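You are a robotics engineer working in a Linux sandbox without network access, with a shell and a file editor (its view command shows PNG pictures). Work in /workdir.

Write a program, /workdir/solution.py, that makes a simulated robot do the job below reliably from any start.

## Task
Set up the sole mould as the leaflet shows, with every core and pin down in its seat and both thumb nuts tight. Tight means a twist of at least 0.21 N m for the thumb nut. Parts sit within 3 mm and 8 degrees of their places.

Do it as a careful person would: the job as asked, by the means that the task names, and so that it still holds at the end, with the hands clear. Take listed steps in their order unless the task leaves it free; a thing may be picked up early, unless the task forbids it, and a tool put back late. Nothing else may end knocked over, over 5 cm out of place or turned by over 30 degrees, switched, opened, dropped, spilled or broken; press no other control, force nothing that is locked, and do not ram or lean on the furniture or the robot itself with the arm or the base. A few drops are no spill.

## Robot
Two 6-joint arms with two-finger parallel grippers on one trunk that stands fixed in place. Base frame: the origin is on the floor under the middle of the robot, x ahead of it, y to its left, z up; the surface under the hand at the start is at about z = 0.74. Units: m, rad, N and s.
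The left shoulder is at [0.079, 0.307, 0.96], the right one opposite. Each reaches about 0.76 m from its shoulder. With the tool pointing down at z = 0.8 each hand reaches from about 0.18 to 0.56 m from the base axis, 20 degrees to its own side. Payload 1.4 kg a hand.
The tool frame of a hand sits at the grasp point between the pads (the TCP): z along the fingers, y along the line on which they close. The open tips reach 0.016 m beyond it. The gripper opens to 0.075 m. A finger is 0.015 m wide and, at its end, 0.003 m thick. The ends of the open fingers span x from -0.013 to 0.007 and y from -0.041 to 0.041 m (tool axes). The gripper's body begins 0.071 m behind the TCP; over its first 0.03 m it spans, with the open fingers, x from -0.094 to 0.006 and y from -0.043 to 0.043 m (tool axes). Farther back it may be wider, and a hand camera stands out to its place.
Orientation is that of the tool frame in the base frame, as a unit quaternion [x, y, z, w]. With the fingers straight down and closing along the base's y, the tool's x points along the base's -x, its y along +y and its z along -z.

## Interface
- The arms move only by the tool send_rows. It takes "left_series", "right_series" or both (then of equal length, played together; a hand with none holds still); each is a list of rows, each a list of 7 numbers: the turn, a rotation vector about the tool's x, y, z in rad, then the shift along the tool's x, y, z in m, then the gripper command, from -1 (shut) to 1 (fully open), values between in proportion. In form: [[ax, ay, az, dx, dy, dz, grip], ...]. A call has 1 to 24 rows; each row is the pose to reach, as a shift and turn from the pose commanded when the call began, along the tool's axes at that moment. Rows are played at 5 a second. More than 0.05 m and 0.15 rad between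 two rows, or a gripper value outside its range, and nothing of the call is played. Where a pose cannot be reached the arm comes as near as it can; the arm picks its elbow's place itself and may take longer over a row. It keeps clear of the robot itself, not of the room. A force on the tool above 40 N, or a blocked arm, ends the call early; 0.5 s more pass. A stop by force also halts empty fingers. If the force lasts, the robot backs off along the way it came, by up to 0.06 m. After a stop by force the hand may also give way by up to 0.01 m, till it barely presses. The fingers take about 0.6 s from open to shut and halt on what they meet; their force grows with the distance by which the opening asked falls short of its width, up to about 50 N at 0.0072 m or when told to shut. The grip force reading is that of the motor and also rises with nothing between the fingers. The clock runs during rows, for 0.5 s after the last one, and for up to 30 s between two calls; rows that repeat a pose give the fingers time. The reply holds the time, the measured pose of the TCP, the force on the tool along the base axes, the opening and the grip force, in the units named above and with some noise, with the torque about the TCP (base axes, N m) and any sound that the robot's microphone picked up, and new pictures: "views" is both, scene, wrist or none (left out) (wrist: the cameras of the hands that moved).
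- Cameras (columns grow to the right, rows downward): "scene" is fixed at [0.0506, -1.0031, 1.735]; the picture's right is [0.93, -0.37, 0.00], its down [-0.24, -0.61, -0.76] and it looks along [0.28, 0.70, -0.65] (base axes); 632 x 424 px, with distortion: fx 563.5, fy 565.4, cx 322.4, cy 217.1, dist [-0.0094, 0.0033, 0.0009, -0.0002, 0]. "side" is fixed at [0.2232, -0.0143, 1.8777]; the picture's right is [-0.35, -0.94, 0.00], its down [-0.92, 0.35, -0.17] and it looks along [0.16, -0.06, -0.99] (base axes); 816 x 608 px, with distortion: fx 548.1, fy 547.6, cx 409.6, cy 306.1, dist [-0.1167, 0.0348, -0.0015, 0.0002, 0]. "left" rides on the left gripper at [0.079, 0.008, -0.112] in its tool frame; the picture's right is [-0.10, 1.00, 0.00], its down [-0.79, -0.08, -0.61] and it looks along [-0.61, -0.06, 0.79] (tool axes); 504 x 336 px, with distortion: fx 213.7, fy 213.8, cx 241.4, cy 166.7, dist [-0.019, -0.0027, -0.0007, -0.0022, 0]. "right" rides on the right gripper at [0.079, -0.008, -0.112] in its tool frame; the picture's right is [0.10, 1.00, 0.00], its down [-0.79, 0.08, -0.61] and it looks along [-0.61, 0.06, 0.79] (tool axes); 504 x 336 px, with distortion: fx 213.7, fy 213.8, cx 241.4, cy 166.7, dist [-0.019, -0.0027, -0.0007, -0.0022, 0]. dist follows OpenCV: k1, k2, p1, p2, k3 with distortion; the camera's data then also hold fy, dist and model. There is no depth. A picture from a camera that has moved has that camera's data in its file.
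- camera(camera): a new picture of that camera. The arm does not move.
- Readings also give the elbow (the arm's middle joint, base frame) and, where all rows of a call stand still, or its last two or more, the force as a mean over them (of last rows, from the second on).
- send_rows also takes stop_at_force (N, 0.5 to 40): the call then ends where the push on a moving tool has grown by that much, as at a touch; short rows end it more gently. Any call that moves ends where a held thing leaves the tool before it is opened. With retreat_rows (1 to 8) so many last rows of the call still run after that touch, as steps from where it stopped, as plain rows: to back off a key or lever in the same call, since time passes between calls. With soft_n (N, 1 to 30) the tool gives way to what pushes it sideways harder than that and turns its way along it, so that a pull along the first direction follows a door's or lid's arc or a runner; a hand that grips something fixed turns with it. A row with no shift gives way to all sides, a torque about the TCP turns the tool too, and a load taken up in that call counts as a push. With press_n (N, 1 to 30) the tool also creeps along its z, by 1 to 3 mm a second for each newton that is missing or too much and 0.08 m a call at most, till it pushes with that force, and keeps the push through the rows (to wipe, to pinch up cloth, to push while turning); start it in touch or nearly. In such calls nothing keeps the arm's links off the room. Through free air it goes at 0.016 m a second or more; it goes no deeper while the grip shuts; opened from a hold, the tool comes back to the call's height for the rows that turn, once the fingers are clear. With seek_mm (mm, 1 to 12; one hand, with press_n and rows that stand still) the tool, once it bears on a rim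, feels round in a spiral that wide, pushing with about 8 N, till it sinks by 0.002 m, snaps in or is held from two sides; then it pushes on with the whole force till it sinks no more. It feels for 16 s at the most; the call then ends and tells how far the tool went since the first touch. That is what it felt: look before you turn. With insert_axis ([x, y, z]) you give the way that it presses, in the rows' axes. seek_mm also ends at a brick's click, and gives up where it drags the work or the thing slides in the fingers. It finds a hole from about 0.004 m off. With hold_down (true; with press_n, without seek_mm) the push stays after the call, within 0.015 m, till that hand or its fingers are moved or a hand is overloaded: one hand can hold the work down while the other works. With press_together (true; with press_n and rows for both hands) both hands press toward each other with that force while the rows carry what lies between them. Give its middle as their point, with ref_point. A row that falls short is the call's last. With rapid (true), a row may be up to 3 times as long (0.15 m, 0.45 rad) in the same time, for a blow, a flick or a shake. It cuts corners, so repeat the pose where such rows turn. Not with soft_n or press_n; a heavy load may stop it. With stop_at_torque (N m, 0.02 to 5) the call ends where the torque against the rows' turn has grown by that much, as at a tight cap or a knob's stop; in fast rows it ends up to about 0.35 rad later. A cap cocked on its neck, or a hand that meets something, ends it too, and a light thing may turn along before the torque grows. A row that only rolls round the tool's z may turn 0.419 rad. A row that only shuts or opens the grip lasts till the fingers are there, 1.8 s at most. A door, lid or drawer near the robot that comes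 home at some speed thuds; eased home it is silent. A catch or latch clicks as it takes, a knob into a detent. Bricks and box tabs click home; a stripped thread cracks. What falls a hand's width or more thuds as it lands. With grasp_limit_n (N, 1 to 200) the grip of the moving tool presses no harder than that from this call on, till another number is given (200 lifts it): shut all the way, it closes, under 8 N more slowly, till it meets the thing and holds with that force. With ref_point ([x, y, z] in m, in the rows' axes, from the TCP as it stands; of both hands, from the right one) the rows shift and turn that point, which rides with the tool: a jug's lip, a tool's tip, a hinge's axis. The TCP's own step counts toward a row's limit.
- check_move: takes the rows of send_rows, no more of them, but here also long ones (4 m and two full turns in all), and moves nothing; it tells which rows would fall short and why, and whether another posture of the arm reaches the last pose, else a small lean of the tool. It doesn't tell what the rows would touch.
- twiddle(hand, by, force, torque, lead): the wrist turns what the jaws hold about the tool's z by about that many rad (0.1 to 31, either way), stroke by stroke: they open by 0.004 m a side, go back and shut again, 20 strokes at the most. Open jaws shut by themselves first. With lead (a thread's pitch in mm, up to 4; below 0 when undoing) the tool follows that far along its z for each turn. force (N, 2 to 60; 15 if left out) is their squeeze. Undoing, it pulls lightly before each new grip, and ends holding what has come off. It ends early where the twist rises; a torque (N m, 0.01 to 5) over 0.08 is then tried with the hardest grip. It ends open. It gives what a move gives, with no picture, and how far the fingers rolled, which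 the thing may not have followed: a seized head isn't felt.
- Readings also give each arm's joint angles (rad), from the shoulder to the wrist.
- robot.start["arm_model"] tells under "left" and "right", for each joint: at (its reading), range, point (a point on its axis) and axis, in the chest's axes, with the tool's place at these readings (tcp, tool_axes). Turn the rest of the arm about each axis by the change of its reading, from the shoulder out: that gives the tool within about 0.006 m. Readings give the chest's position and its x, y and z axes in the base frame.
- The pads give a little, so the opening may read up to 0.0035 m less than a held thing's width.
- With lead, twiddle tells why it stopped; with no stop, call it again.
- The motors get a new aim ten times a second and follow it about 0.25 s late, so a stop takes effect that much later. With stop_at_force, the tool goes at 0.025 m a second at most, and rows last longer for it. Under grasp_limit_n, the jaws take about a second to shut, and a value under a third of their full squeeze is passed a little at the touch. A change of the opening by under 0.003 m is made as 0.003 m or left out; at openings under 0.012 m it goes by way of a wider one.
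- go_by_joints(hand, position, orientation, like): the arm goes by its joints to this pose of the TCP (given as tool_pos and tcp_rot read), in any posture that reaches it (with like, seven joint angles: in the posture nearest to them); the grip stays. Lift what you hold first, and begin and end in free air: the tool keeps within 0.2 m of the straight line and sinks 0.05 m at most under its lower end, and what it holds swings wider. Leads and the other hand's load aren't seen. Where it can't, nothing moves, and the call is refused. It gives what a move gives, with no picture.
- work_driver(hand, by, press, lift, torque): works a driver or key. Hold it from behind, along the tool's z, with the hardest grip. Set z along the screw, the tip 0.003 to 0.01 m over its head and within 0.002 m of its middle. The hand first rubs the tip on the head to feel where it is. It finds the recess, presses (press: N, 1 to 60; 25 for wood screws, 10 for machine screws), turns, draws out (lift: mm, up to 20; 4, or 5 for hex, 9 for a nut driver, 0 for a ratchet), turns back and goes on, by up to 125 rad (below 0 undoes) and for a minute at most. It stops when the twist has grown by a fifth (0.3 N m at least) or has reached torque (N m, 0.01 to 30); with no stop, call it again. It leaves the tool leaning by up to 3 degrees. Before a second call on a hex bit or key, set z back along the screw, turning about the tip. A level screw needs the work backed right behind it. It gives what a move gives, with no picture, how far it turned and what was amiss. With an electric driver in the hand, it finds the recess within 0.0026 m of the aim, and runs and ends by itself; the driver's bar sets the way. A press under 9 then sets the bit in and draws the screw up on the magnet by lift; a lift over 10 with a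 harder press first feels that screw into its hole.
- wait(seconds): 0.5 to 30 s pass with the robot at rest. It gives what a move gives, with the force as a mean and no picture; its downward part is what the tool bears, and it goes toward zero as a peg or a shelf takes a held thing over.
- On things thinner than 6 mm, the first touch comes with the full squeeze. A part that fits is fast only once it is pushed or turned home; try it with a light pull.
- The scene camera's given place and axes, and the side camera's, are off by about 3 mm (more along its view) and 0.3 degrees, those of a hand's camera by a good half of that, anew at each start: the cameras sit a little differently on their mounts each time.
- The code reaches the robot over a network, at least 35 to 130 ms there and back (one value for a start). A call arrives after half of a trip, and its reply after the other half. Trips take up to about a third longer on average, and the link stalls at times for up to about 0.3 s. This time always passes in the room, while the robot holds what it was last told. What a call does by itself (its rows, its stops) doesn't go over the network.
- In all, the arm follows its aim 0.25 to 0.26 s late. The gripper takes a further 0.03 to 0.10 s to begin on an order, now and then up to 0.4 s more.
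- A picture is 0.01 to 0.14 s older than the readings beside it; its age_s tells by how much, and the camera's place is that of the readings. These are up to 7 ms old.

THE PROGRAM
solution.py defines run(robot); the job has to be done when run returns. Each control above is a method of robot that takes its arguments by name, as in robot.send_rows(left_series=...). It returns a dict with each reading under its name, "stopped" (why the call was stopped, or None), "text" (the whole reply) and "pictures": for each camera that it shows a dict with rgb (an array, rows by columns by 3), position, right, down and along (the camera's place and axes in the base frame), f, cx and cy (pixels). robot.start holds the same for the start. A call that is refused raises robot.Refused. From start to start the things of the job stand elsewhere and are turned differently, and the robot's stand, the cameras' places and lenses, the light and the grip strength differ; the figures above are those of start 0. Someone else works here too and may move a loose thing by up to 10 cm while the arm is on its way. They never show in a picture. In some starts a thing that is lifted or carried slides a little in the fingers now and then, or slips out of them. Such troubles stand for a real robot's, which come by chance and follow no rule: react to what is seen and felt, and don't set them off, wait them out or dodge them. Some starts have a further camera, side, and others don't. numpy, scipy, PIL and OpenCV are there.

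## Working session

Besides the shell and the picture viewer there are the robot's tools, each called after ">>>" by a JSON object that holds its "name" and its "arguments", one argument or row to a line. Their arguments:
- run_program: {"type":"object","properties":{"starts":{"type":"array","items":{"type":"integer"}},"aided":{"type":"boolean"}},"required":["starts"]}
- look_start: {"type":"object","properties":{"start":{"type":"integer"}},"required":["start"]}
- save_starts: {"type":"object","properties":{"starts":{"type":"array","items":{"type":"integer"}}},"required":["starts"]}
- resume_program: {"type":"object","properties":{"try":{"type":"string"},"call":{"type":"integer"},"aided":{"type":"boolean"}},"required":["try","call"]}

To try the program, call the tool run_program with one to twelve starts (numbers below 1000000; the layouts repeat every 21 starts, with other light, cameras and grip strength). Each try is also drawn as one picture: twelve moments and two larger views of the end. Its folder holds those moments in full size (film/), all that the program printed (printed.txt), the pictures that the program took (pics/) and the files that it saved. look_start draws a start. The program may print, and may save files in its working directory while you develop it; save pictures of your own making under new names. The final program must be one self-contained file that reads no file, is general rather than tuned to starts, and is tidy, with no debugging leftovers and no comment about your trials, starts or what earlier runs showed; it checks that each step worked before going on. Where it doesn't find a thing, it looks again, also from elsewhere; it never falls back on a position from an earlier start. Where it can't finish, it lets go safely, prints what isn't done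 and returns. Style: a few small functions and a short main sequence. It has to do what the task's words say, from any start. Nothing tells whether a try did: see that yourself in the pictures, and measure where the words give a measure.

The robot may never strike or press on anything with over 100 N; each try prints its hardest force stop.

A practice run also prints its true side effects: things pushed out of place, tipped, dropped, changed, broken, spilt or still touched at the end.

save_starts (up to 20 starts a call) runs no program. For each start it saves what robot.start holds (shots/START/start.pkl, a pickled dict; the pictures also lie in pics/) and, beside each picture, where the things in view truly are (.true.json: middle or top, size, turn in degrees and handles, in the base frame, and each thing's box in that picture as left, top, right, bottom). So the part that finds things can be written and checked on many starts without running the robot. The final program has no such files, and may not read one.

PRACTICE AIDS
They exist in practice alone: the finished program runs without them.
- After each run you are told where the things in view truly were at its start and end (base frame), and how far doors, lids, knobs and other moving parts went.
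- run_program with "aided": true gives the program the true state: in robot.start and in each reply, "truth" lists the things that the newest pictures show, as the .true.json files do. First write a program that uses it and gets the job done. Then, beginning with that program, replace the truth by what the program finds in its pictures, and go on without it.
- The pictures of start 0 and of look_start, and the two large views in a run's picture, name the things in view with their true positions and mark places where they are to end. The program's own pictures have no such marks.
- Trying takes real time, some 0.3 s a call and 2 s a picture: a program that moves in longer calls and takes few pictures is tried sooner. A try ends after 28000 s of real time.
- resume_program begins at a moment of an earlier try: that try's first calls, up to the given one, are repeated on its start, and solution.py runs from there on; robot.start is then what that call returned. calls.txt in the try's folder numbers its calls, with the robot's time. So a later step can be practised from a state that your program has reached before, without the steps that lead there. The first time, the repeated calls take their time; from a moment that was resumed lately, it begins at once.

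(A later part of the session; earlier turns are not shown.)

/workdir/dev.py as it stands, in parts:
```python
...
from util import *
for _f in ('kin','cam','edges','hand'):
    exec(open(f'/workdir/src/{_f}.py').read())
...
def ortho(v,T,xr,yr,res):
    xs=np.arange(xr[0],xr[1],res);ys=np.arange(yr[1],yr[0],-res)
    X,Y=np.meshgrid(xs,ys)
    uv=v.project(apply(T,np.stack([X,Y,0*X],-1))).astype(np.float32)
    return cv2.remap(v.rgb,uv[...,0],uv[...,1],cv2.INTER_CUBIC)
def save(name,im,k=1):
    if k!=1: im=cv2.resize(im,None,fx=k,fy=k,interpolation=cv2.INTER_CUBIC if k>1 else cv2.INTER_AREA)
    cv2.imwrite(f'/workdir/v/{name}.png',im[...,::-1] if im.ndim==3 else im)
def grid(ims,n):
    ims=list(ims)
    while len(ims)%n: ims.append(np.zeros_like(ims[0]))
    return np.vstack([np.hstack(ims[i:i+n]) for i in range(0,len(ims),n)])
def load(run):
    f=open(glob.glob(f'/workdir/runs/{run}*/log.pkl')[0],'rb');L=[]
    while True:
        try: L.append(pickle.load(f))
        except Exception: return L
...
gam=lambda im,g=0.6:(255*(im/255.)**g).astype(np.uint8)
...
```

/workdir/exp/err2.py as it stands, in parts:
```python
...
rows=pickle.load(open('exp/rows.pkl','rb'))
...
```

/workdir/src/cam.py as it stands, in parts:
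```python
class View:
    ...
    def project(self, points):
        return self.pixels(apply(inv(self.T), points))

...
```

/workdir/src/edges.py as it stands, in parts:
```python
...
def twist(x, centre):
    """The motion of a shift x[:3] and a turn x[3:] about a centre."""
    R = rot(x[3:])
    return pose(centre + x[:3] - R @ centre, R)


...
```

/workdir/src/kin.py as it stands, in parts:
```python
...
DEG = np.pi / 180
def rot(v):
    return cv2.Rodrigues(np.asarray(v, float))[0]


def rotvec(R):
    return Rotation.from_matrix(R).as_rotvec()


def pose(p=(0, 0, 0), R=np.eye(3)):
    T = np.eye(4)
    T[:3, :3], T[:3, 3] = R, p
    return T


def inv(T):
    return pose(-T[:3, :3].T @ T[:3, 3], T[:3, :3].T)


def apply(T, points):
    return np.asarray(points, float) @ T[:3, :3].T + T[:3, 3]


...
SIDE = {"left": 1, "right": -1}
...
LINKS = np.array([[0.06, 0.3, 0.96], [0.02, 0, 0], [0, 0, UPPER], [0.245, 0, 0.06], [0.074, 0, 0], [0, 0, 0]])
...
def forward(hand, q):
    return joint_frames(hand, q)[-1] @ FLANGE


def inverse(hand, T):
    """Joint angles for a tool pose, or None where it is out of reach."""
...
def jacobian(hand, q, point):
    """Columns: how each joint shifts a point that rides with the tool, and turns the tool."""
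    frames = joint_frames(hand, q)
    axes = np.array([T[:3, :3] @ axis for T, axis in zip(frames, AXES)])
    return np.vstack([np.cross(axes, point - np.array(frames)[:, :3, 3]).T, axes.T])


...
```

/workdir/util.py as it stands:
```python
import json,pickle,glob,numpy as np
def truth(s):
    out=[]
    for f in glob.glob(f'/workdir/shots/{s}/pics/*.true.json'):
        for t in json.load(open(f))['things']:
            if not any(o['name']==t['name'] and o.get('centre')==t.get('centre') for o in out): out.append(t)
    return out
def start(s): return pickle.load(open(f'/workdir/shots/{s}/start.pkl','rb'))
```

View /workdir/v/a.png

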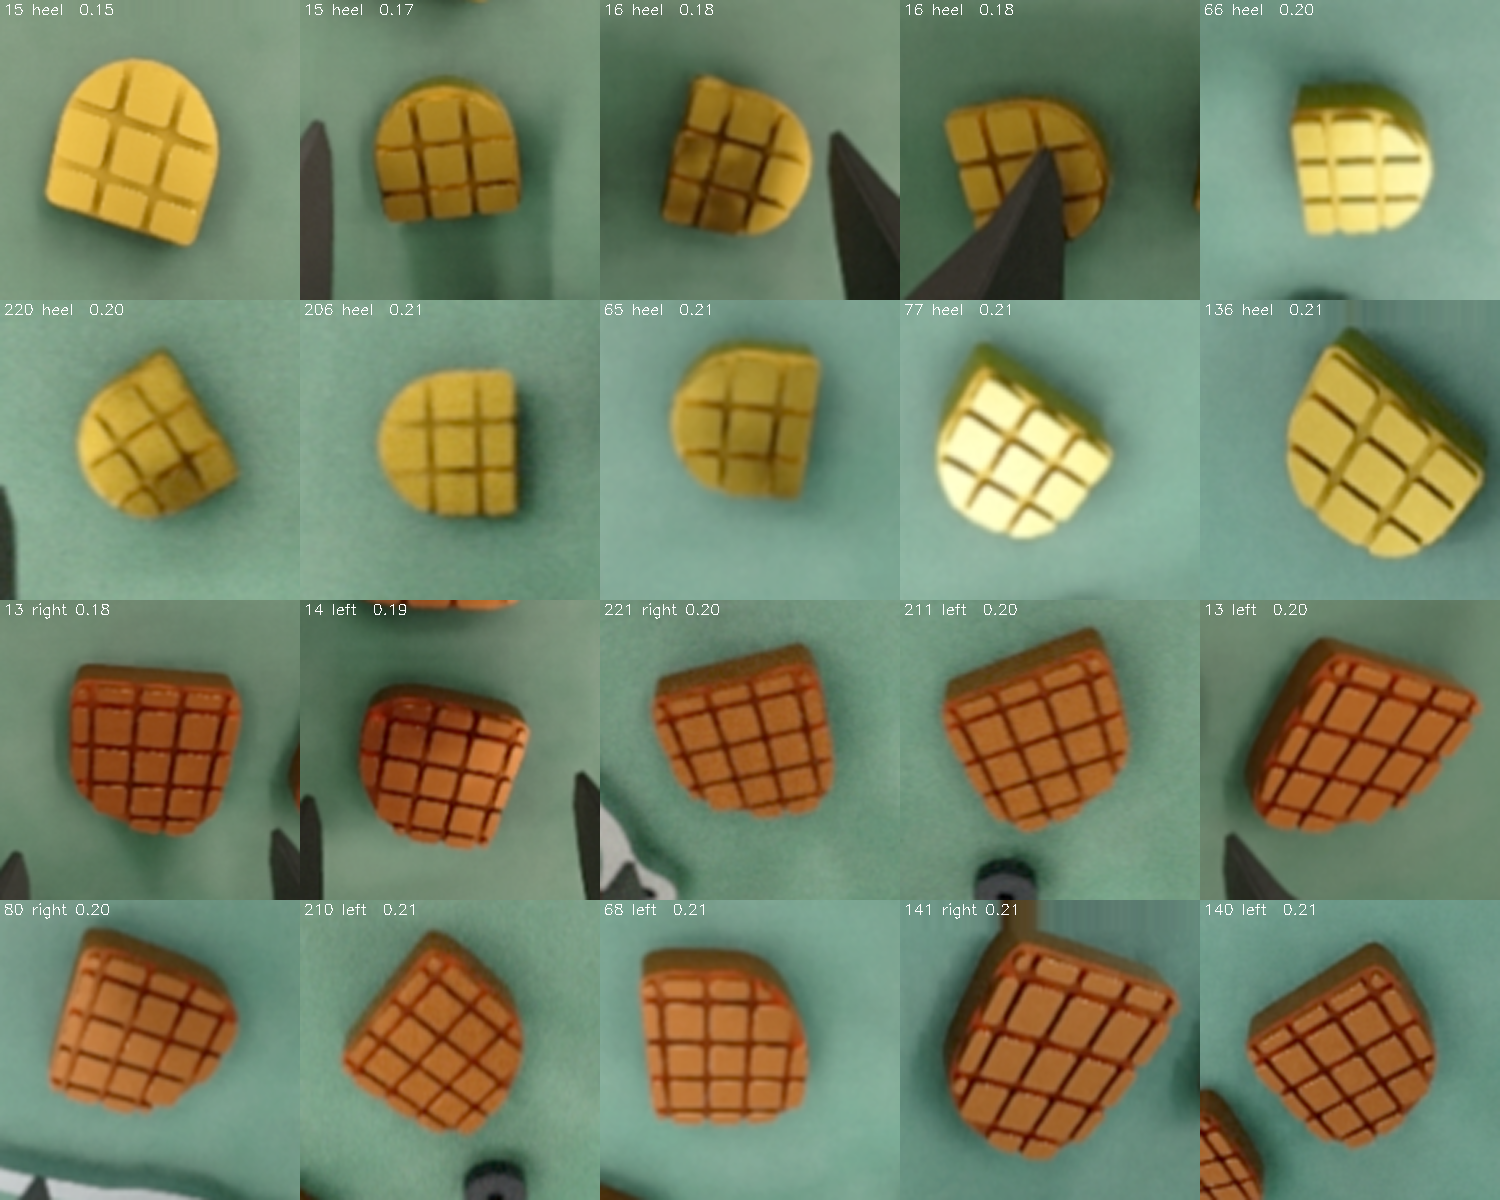

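View /workdir/v/b.png

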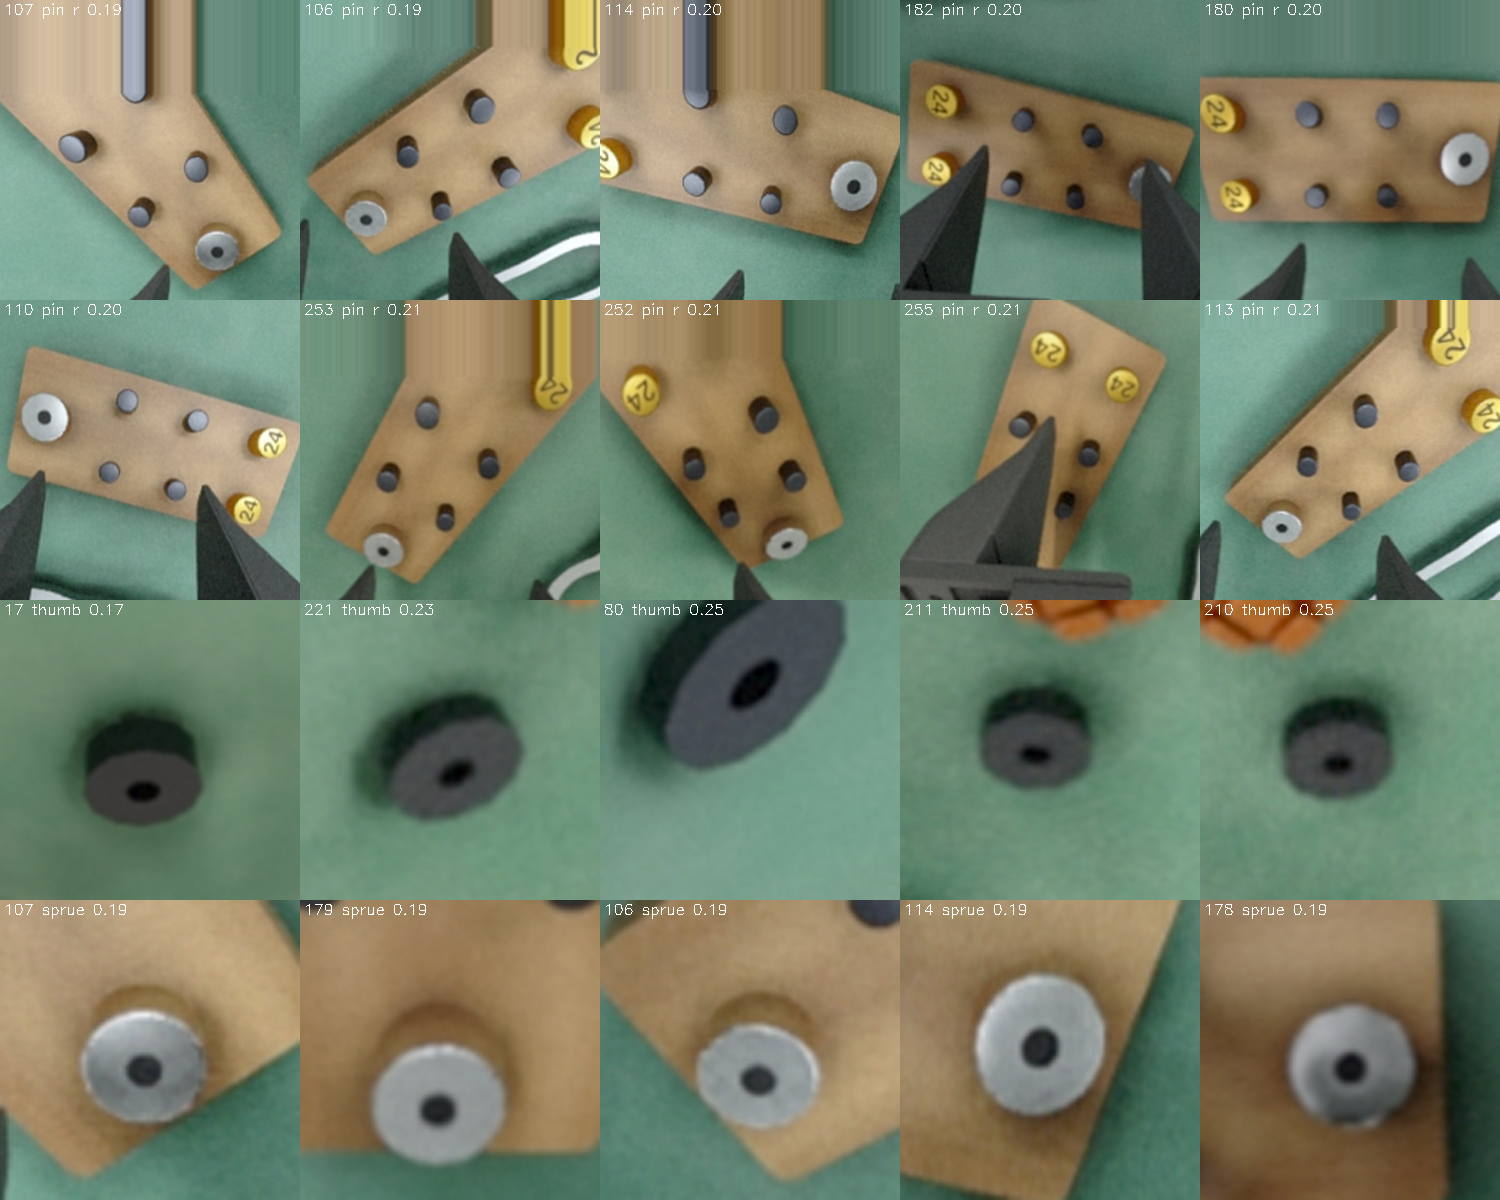

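```bash
cd /workdir; cat exp/err.py exp/err2.py; python3 - <<'E'
from dev import *
av=np.load('exp/plate_avg.npy');save('a',av)
E
```

```text
from dev import *
D=pickle.load(open('exp/poses.pkl','rb'))
MASS=[(1,[0,0,0.13],1.2),(2,[0.12,0,0.055],0.9),(3,[0.06,0,0.04],0.45),(4,[0.03,0,0],0.35),(5,[0.075,0,0],0.6)]
def grav(h,q):
    F=joint_frames(h,q);t=np.zeros(6)
    for k,c,m in MASS:
        t[:k+1]+=(jacobian(h,q,apply(F[k],c))[2]*-9.81*m)[:k+1]
    return t
cmds={}
for run in {d['run'] for d in D}:
    cur={}
    for n,a,r,c in load(run):
        if n=='cmd': cur[a['hand']]=a['T']
        if n=='camera' and a['camera'] in cur: cmds[run,c]=cur[a['camera']]
rows=[]
for d in D:
    q=inverse(d['h'],d['tool'])
    if q is None or (d['run'],d['c']) not in cmds or (d['run']=='004' and d['c']>141): continue
    qc=inverse(d['h'],cmds[d['run'],d['c']])
    if qc is None: continue
    e=np.r_[d['true'][:3,3]-d['tool'][:3,3],rotvec(d['true'][:3,:3]@d['tool'][:3,:3].T)]
    rows.append(dict(d,q=q,e=e,J=jacobian(d['h'],q,d['tool'][:3,3]),g=grav(d['h'],q),lag=qc-q))
pickle.dump(rows,open('exp/rows.pkl','wb'))
W=np.r_[[1]*3,[0.2]*3]
def terms(d,names):
    R=d['tool'][:3,:3];J=d['J'];g=d['g'];Z=np.zeros((3,3));p=d['tool'][:3,3]-[0.06,0.3*SIDE[d['h']],0.92]
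    T=dict(off=J,plate=np.eye(6)[:,:3],tool=np.block([[R,Z],[Z,R]]),toolr=np.vstack([Z,R]),toolp=np.vstack([R,Z]),flex=(J*g)[:,1:],play=(J*np.tanh(g/0.02))[:,3:],lag=J*np.clip(d['lag']/[.005,.03,.02,.02,.015,.015],-1,1),
       gain=J*d['q'],tilt=np.vstack([np.cross(np.eye(3),p).T,np.eye(3)])[:,:2],sin=np.hstack([J*np.sin(d['q']),J*np.cos(d['q'])]),lag1=J[:,:1]*np.sign(d['lag'][0]))
    return np.hstack([T[n] for n in names])
if __name__=='__main__':
  for names in (['off'],['off','plate'],['off','plate','tool'],['off','plate','flex'],['off','plate','play'],['off','plate','gain'],['off','plate','lag'],['off','plate','tool','flex'],['off','plate','tool','play'],['off','plate','tool','gain'],['off','plate','tool','lag'],['off','plate','tool','tilt'],['off','plate','tool','flex','play','lag1'],['off','plate','tool','gain','play','lag1']):
    res=[];n=0
    for key in sorted({(d['run'],d['h']) for d in rows if d['run']!='004'}):
        S=[d for d in rows if (d['run'],d['h'])==key]
        A=np.vstack([terms(d,names)*W[:,None] for d in S]);b=np.concatenate([d['e']*W for d in S])
        x=np.linalg.solve(A.T@A+np.eye(A.shape[1])*1e-3,A.T@b);res.append((b-A@x).reshape(-1,6)/W);n+=A.shape[1]
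        if names[-1]=='lag1' and 'flex' in names: print(key,len(S),(x*1000).round(0).astype(int))
    res=np.vstack(res);print(names,(res.std(0)*1000*np.sqrt(res.size/(res.size-n))).round(2))
from dev import *
from scipy.optimize import minimize
rows=pickle.load(open('exp/rows.pkl','rb'))
src=open('exp/err.py').read();exec(src[src.index('def terms'):src.index("if __name__")])
names=['off','plate','tilt','tool','flex','play','lag','gain','sin']
sizes=[terms(rows[0],[n]).shape[1] for n in names]
G=[]
for key in sorted({(d['run'],d['h']) for d in rows}):
    S=[d for d in rows if (d['run'],d['h'])==key]
    G.append((np.vstack([terms(d,names) for d in S]),np.concatenate([d['e'] for d in S])*1000))
n=sum(sizes)
grp=np.concatenate([[0,1,1,2,2,2],[3,3,4],[5,5],[6]*3+[7]*3,[8,8,9,9,9],[10]*3,[11]*6,[12]*6,[13]*12])
msd=np.r_[[5]*6,[2]*3,[3]*2,[1]*3,[2]*3,[5]*5,[3]*3,[3]*6,[1]*6,[.3]*12]
def nll(h,show=False):
    sd=np.exp(h[grp]);H=np.diag(1/msd**2);g=np.zeros(n);tot=0
    for A,b in G:
        K=A*sd**2@A.T+np.diag(np.tile(np.repeat(np.exp(2*h[-2:]),3),len(b)//6));Ki=np.linalg.inv(K)
        H=H+A.T@Ki@A;g+=A.T@Ki@b;tot+=b@Ki@b+np.linalg.slogdet(K)[1]
    m=np.linalg.solve(H,g)
    if show:
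        for nm,a,s in zip(names,np.split(m,np.cumsum(sizes)),np.split(sd,np.cumsum(sizes))): print(nm,a.round(1),s.round(1))
        print(np.exp(h[-2:]))
    return tot-g@m+np.linalg.slogdet(H)[1]
r=minimize(nll,np.zeros(16),method='L-BFGS-B',bounds=[(-3,4)]*16,options=dict(maxiter=40));nll(r.x,True)
```

View /workdir/v/a.png

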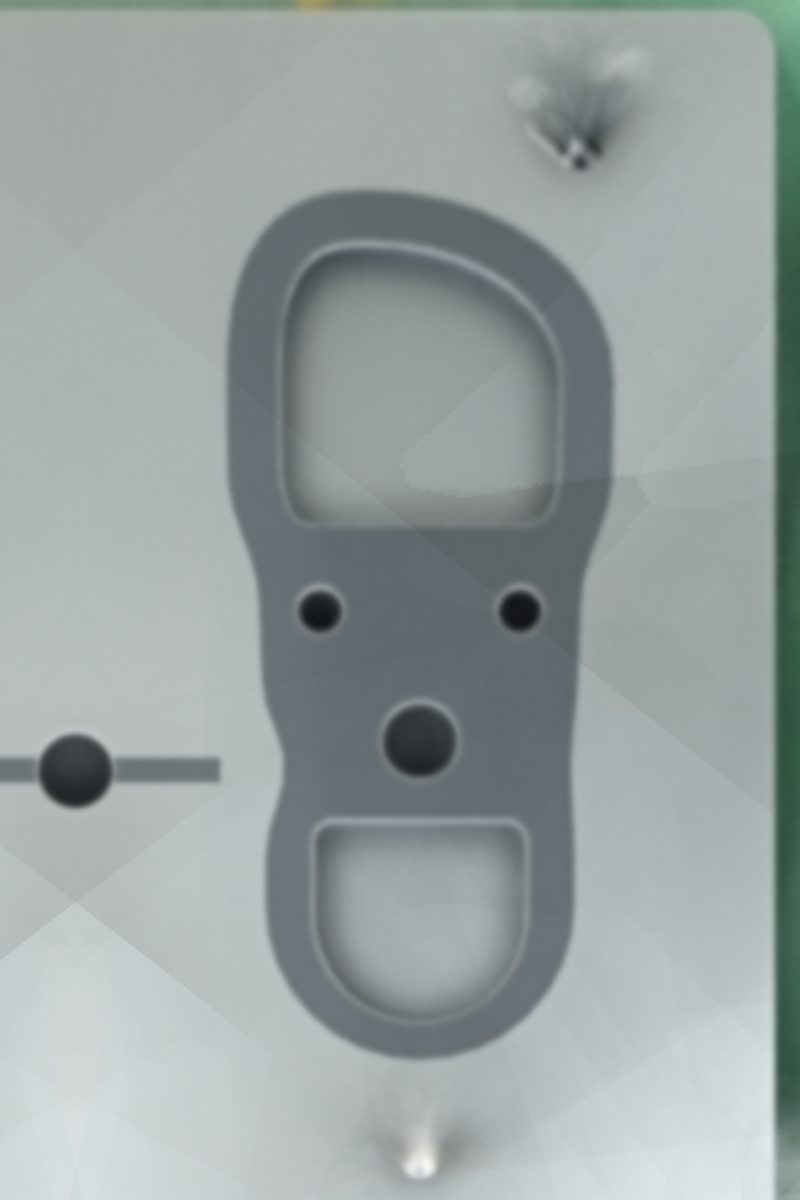

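```bash
cd /workdir; python3 - < exp/err2.py; cat > src/calib.py <<'E'


BAND = np.array([7, 32, 21, 25, 17, 15]) / 1000


class Calibration:
    """Learns how far a tool truly lies from where it is read: joint errors, the stand, the tool and play."""
    SCATTER = np.diag(np.repeat([0.0006, 0.002], 3) ** 2)

    def __init__(self, hand):
        self.hand = hand
        self.x = np.r_[np.zeros(22), -10, np.zeros(6), -3.3, -1.8, -0.7, -1.3, -3, -1.3] / 1000
        spread = np.r_[7, 10, 10, [30] * 3, [12] * 12, 7, 7, 2, 6, 6, [0.7] * 3, [2] * 3, [1] * 6] / 1000
        self.P = np.diag(spread ** 2)

    def model(self, q, lag):
        """The true pose of the tool at these readings, and how it depends on what is learnt."""
        x, stand = self.x, LINKS[0] * [1, SIDE[self.hand], 1]
        by_joint = np.hstack([np.eye(6), np.diag(np.sin(q)), np.diag(np.cos(q))])
        play = np.clip(lag / BAND, -1, 1)
        q = q + by_joint @ x[:18] + play * x[29:]
        T = forward(self.hand, q)
        J = jacobian(self.hand, q, T[:3, 3])
        lean = np.vstack([np.cross(np.eye(3), T[:3, 3] - stand).T, np.eye(3)])[:, :2]
        A = np.hstack([J @ by_joint, np.eye(6)[:, :3], lean, np.kron(np.eye(2), T[:3, :3]), J * play])
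        return twist(np.r_[x[18:23], 0], stand) @ T @ pose(x[23:26], rot(x[26:29])), A

    def doubt(self, q, lag):
        A = self.model(q, lag)[1]
        return A @ self.P @ A.T + self.SCATTER

    def learn(self, q, lag, seen, info):
        """Takes in a pose of the tool that a picture has shown with the given information."""
        prior = self.x
        weight = np.linalg.solve(np.eye(6) + info @ self.doubt(q, lag), info)
        for _ in range(2):
            T, A = self.model(q, lag)
            self.x = prior + self.P @ A.T @ weight @ (difference(seen, T) + A @ (self.x - prior))
        self.P = self.P - self.P @ A.T @ weight @ A @ self.P


def difference(A, B):
    """The shift and turn, in the base frame, from pose B to pose A."""
    return np.r_[A[:3, 3] - B[:3, 3], rotvec(A[:3, :3] @ B[:3, :3].T)]
E
sed -i "s/('kin','cam','edges','hand')/('kin','cam','edges','hand','calib')/" dev.py
cat > exp/c1.py <<'E'
from dev import *
items=pickle.load(open('exp/all_items.pkl','rb'));rows=pickle.load(open('exp/rows.pkl','rb'))
cal={}
for d in rows:
    c=cal.setdefault((d['run'],d['h']),Calibration(d['h']))
    e=difference(d['true'],c.model(d['q'],d['lag'])[0]);d['pe']=e
    c.learn(d['q'],d['lag'],d['true'],np.diag(np.repeat([3e-4,1.5e-3],3)**-2.))
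for k in cal:
    E=np.array([d['pe'] for d in rows if (d['run'],d['h'])==k])*1000
    print(k,np.linalg.norm(E[:,:3],axis=1).round(1))
cmds={}
for run in {d['run'] for d in items}:
    cur={}
    for n,a,r,c in load(run):
        if n=='cmd': cur[a['hand']]=a['T']
        if n=='camera' and a['camera'] in cur: cmds[run,c]=cur[a['camera']]
out=[]
for it in items:
    q=inverse(it['h'],it['tool']);k=(it['run'],it['c'])
    if q is None or k not in cmds: continue
    qc=inverse(it['h'],cmds[k])
    if qc is None: continue
    c=cal[it['run'],it['h']];T=c.model(q,qc-q)[0];D=c.doubt(q,qc-q);it['plate']=False
    for d in rows:
        if (d['run'],d['c'])==k: T=d['true'];D=np.diag(np.repeat([3e-4,1.5e-3],3)**2);it['plate']=True
    it['v'].T=T@it['mount'];it['true']=T;it['D']=D;it['q']=q;out.append(it)
print(np.array([np.sqrt(np.diag(it['D']))*1000 for it in out if not it['plate']])[::12].round(1))
pickle.dump(out,open('exp/cal_items.pkl','wb'))
E
python3 - < exp/c1.py
```

```text
off [ 4.1 -1.8  3.  -0.6  0.4  2. ] [ 7.1 10.1 10.1 29.8 29.8 29.8]
plate [ 0.1 -0.8 -1.4] [7.6 7.6 0.3]
tilt [  1.1 -10.7] [4.5 4.5]
tool [-0.3 -0.2 -1.   1.5 -2.   0.3] [0.7 0.7 0.7 1.1 1.1 1.1]
flex [ 0.8 -0.5  4.3  1.8 -0. ] [0.1 0.1 7.6 7.6 7.6]
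play [ 1.4  0.3 -0. ] [0.1 0.1 0.1]
lag [-3.2 -1.2 -0.7 -1.3 -2.1 -1.3] [0.5 0.5 0.5 0.5 0.5 0.5]
gain [-0.1 -0.3 -0.6 -0.3 -0.2  0.6] [0.3 0.3 0.3 0.3 0.3 0.3]
sin [-0. -0. -0.  0. -0. -0. -0.  0. -0.  0.  0. -0.] [12.5 12.5 12.5 12.5 12.5 12.5 12.5 12.5 12.5 12.5 12.5 12.5]
[0.6796 1.8605]Traceback (most recent call last):
  File "<stdin>", line 7, in <module>
  File "<string>", line 35, in learn
    r = gufunc(a, b, signature=signature)
    raise LinAlgError("Singular matrix")
numpy.linalg.LinAlgError: Singular matrix
```

```bash
cd /workdir; python3 - <<'E'
s=open('src/calib.py').read()
s=s.replace("        self.P = self.P - self.P @ A.T @ weight @ A @ self.P\n","        gain = self.P @ A.T @ weight @ A @ self.P\n        self.P = self.P - (gain + gain.T) / 2\n")
open('src/calib.py','w').write(s)
E
python3 - < exp/c1.py
```

```text
numpy/linalg/_linalg.py:2431: RuntimeWarning: invalid value encountered in det
  r = _umath_linalg.det(a, signature=signature)
Traceback (most recent call last):
  File "<stdin>", line 6, in <module>
  File "<string>", line 45, in difference
  File "<string>", line 18, in rotvec
  File "scipy/spatial/transform/_rotation.pyx", line 1159, in scipy.spatial.transform._rotation.Rotation.from_matrix
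numpy.linalg.LinAlgError: SVD did not converge
```

```bash
cd /workdir; python3 - <<'E'
s=open('src/calib.py').read()
s=s.replace("""        weight = np.linalg.solve(np.eye(6) + info @ self.doubt(q, lag), info)
        for _ in range(2):
            T, A = self.model(q, lag)
""","""        for _ in range(2):
            T, A = self.model(q, lag)
            weight = np.linalg.solve(np.eye(6) + info @ self.doubt(q, lag), info)
""")
open('src/calib.py','w').write(s)
E
python3 - < exp/c1.py
```

```text
('004', 'left') [ 0.7 16.1 10.6  5.3  8.3  2.2  8.2  8.8  3.3  4.8  5.   1.7  0.5  0.7  1.2]
('004', 'right') [9.3 1.4 1.8 1.8 1.6 1.8]
('005_start2', 'left') [13.5  4.5  3.1  0.9  1.4  1.8  0.2  1.1  0.6  0.5  0.6  2.   0.6  0.4  1.5  1.1  0.4  1.1  1.   0.4  0.9  1.1  1.4  0.8  3.6]
('005_start2', 'right') [3.1 1.8 1.  0.8 0.5 1.4 0.7 1.7 1.5 0.3 0.9 0.4 1.1 0.6 0.6 1.7 0.6 0.6 0.8 1.  0.4 0.9 1.2]
('005_start9', 'left') [9.2 0.4 2.  1.6 3.4 2.3 0.2 0.3 0.4 0.4 0.5 0.6 0.7 0.3 1.6 0.4 0.6 0.4 0.2 0.9 0.7 1.2 0.2 0.4 1.2]
('005_start9', 'right') [6.9 0.8 1.9 1.8 1.9 1.1 0.9 0.6 1.2 0.3 0.5 0.3 1.2 0.7 0.4 1.  1.3 0.6 1.1]
('005_start32', 'left') [3.4 2.6 1.7 0.7 0.9 0.7 0.3 0.5 0.8 0.5 0.9 1.  1.4 0.4 1.6 0.5 0.4 0.8 5.7 2. ]
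('005_start32', 'right') [8.4 1.6 2.6 0.8 2.7 0.7 1.7 0.9 0.6 0.9 0.7 0.5 0.9 0.6 1.  0.9 0.3 1.2 2.3 2.3]
[[0.8 0.8 0.9 2.7 3.1 2.6]
 [1.2 1.  0.8 3.2 4.1 3.9]
 [0.7 1.  0.8 2.7 2.4 2.6]
 [0.8 1.  0.9 3.  2.6 2.8]
 [0.8 0.7 0.7 2.5 2.6 2.4]
 [0.9 1.2 1.1 3.4 2.7 3. ]
 [0.7 0.7 0.7 2.3 2.4 2.3]
 [0.7 0.8 0.7 2.6 2.4 2.4]]
```

```bash
cd /workdir; sed -i "s/^cal={}/cal={};rows=rows[1:]/" exp/c1.py; python3 - < exp/c1.py | head -2; cat > /tmp/a.py <<'E'
from dev import *
items=pickle.load(open('exp/cal_items.pkl','rb'))
def tops(name,z,xr,yr,res,n):
    out=[]
    for i,it in enumerate(items):
        v=it['v']
        for t in it['tr']:
            if name in t['name']:
                l=apply(inv(v.T),t['centre']);u=v.project(np.array(t['centre']));d=v.T[:3,3]-t['centre'];r=np.linalg.norm(d)
                if l[2]>0.05 and 50<u[0]<450 and 30<u[1]<190: out.append((r/(d[2]/r)**4,i,t))
    out.sort(key=lambda o:o[0]);ims=[]
    for d,i,t in out[:n]:
        T=pose([*t['centre'][:2],z],rot([0,0,t['yaw']*DEG]))
        im=gam(ortho(items[i]['v'],T,xr,yr,res),0.7)
        if 'left' in t['name']: im=np.ascontiguousarray(im[:,::-1])
        k=int(round(0.01/res));im[::k,::4]=255,0,0;im[::4,::k]=255,0,0
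        cv2.putText(im,f'{i} {t["name"][:5]}',(3,14),0,0.5,(255,255,255));ims.append(im)
    return ims
save('a',grid(tops('ring',0.756,(-0.06,0.06),(-0.13,0.13),0.00025,4),4))
save('b',grid(tops('heel',0.761,(-0.04,0.04),(-0.04,0.04),0.0002,4)+tops('toe',0.759,(-0.04,0.04),(-0.04,0.04),0.0002,4),4))
E
python3 - < /tmp/a.py
```

```text
('004', 'left') [19.8 16.4  4.9  7.9  2.4  9.9 12.3  2.7  5.9  5.   3.   1.1  1.   1.4]
('004', 'right') [9.3 1.4 1.8 1.8 1.6 1.8]
```

View /workdir/v/a.png

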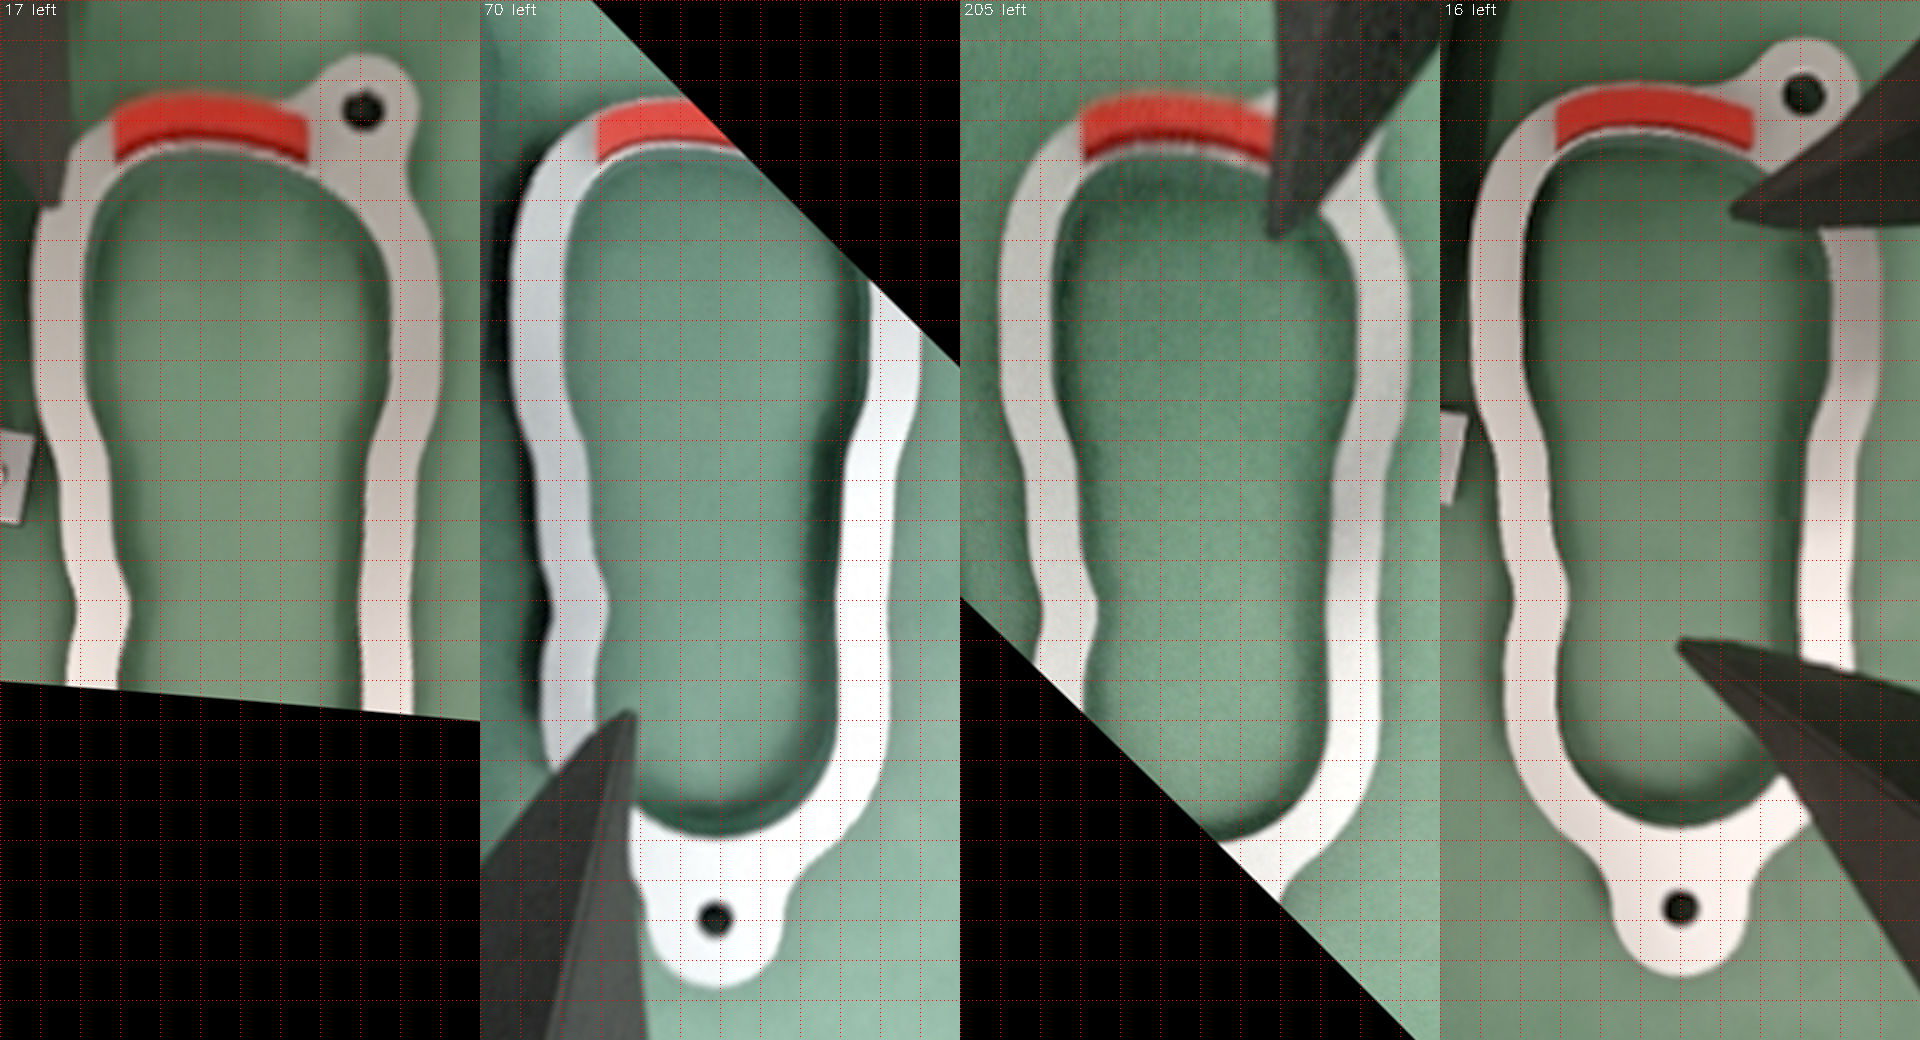

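View /workdir/v/b.png

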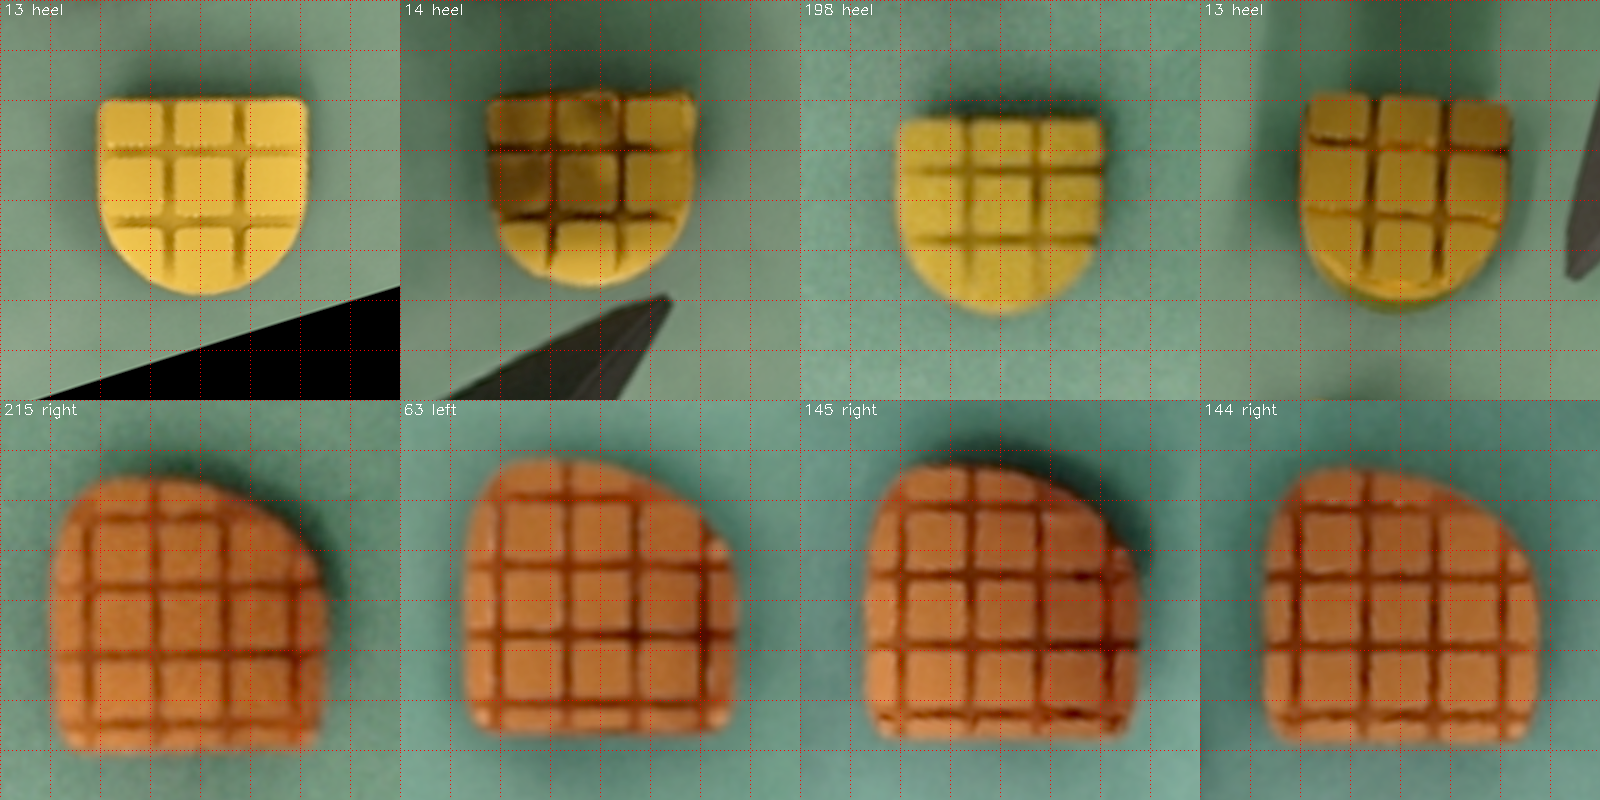

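```bash
cd /workdir; cat > /tmp/a.py <<'E'
from dev import *
rows=pickle.load(open('exp/rows.pkl','rb'))
c=Calibration('left');S=[d for d in rows if (d['run'],d['h'])==('004','left')]
for d in S: c.learn(d['q'],d['lag'],d['true'],np.diag(np.repeat([3e-4,1.5e-3],3)**-2.))
for d in S: print(d['c'],round(d['share'],2),d['q'].round(2),(d['lag']*1000).round(),(d['e']*1000).round(1),(difference(d['true'],c.model(d['q'],d['lag'])[0])*1000).round(1),(np.linalg.solve(d['J'],d['e'])*1000).round())
print((c.x*1000).round())
E
python3 - < /tmp/a.py
```

```text
4 0.9 [ 0.    0.5   0.14  0.95 -0.    0.01] [ -2.  21. -21. -18.   5. -12.] [  0.1   0.5   3.7  24.3  23.6 -17.1] [-0.4  0.3  0.5 -1.6 -1.5  3.4] [-11.  16. -37.  44.  24.   5.]
88 0.89 [-0.53  1.09 -1.1   1.13  0.06 -0.15] [ -1.  54. -80.  43.  20. -12.] [ -6.3   6.7 -11.5  67.5  40.4  -8.5] [-3.8  2.2 -6.6 13.5 21.3 -1. ] [  -7.   89. -146.  124.   33.   18.]
90 0.84 [-0.52  0.93 -0.67  0.56  0.06 -0.07] [  5. -26.  16. -24.   0.  15.] [-0.6  0.5 -2.4 46.6  9.6  2.4] [ 0.5 -0.4  0.2 -2.7 -0.5  1.4] [-10.  35. -70.  66.  35.  15.]
92 0.83 [-0.53  1.08 -0.67  0.47  0.34 -0.38] [ -2.  25. -35.   8.  16. -19.] [ 0.1  3.2 -0.4 47.  12.4  1.7] [-0.2 -0.   0.1 -0.7  1.   1.7] [ -5.  30. -67.  65.  30.  18.]
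94 0.91 [-0.55  1.11 -0.84  0.97  0.19 -0.51] [ -6.  31. -24.  22. -14. -13.] [ 1.7  5.6  1.9 50.8  4.6 -6.3] [ 1.9 -1.2  2.6 -3.2 -6.8 -1.5] [ -2.  44. -95.  79.  38.  17.]
96 0.86 [-0.75  1.12 -0.78  0.61  0.22 -0.33] [ -1.  24. -26.   5.  17.  10.] [ 1.7  5.2 -1.9 50.9 -0.2 -1. ] [ 0.5 -0.2  1.2 -3.7 -3.6 -1.4] [ -2.  35. -71.  65.  31.  22.]
98 0.91 [-0.49  1.18 -1.13  1.49  0.02 -1.87] [  1. -54.  58.  30. -15. -15.] [ -1.6   2.5  -1.6  45.5  -2.  -22.5] [ 0.2 -0.7  0.7 -3.  -4.6 -1.8] [ -10.   59. -118.   79.   41.   14.]
100 0.93 [-0.4   0.98 -0.47  1.03 -0.23 -1.87] [  4. -39.  13. -25. -17. -11.] [ -2.3   2.3  -2.8  47.2   8.  -21.3] [-1.1  0.9 -2.5  0.7  6.4  0.5] [ -9.  21. -44.  51.  40.  13.]
102 0.95 [-0.59  1.13 -0.83  1.18 -0.01 -0.09] [ -5. -36.  10. -19.  19.  14.] [  2.2   5.3   1.3  47.5   6.6 -11.9] [ 0.9  0.1 -0.7  1.5  0.5 -0. ] [  -1.   53. -106.   86.   35.   14.]
104 0.9 [-0.65  0.95 -0.96  1.35  0.02 -0.12] [ -6. -19. -40.  27.  18.  -9.] [  2.6   4.7  -0.3  49.1  -0.1 -10.5] [ 1.2 -0.4  2.5 -0.9 -4.4 -0.9] [  -3.   66. -125.   88.   36.   16.]
120 0.93 [-0.25  1.22 -1.07  1.46 -0.04 -0.27] [-6. 20. -7. 37. 15. 12.] [  0.5   2.6   3.5  33.5   8.2 -14.2] [ 1.5 -0.1  2.2 -0.5 -8.2  0.3] [  -6.   63. -138.   91.   31.    7.]
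123 0.93 [-0.    0.25  0.39  0.95 -0.01 -0.  ] [  1. -20.   8. -10.  15.   5.] [  1.3  -1.2   2.5  23.5  21.7 -21.7] [ 0.3 -0.8 -0.8 -1.2 -1.6 -1.1] [-19.  21. -33.  34.  23.   2.]
125 0.92 [-0.    0.25  0.39  0.95 -0.01 -0.01] [  1. -20.   8. -10.  15.   5.] [  1.1  -0.3   3.3  24.   23.1 -23. ] [ 0.1  0.1  0.  -0.7 -0.2 -2.7] [-17.  20. -36.  39.  24.   6.]
127 0.93 [-0.    0.25  0.39  0.95 -0.01 -0.01] [  2. -19.   6.  -8.  13.   5.] [  0.7  -0.4   3.2  23.6  22.5 -20.1] [-0.3  0.1 -0.1 -1.4 -0.8  0.9] [-17.  18. -33.  37.  24.   3.]
129 0.92 [-0.    0.25  0.39  0.95 -0.01 -0.01] [  1. -20.   6.  -7.  13.   5.] [  0.2  -0.3   3.8  25.2  22.2 -21. ] [-0.8  0.   0.5  0.3 -1.1 -0.6] [-17.  16. -32.  39.  25.   3.]
[ -1. -11.  22. -23.  26.  20.  -1.   7.  -8.  46.  -8.   5.  -3.  28. -42.  48.   3.  -4.   4.  -5.  -3.   1. -17.  -1.   1.  -0.   2.  -1.  -0.  -4.   1.  -1.  -2.  -3.  -1.]
```

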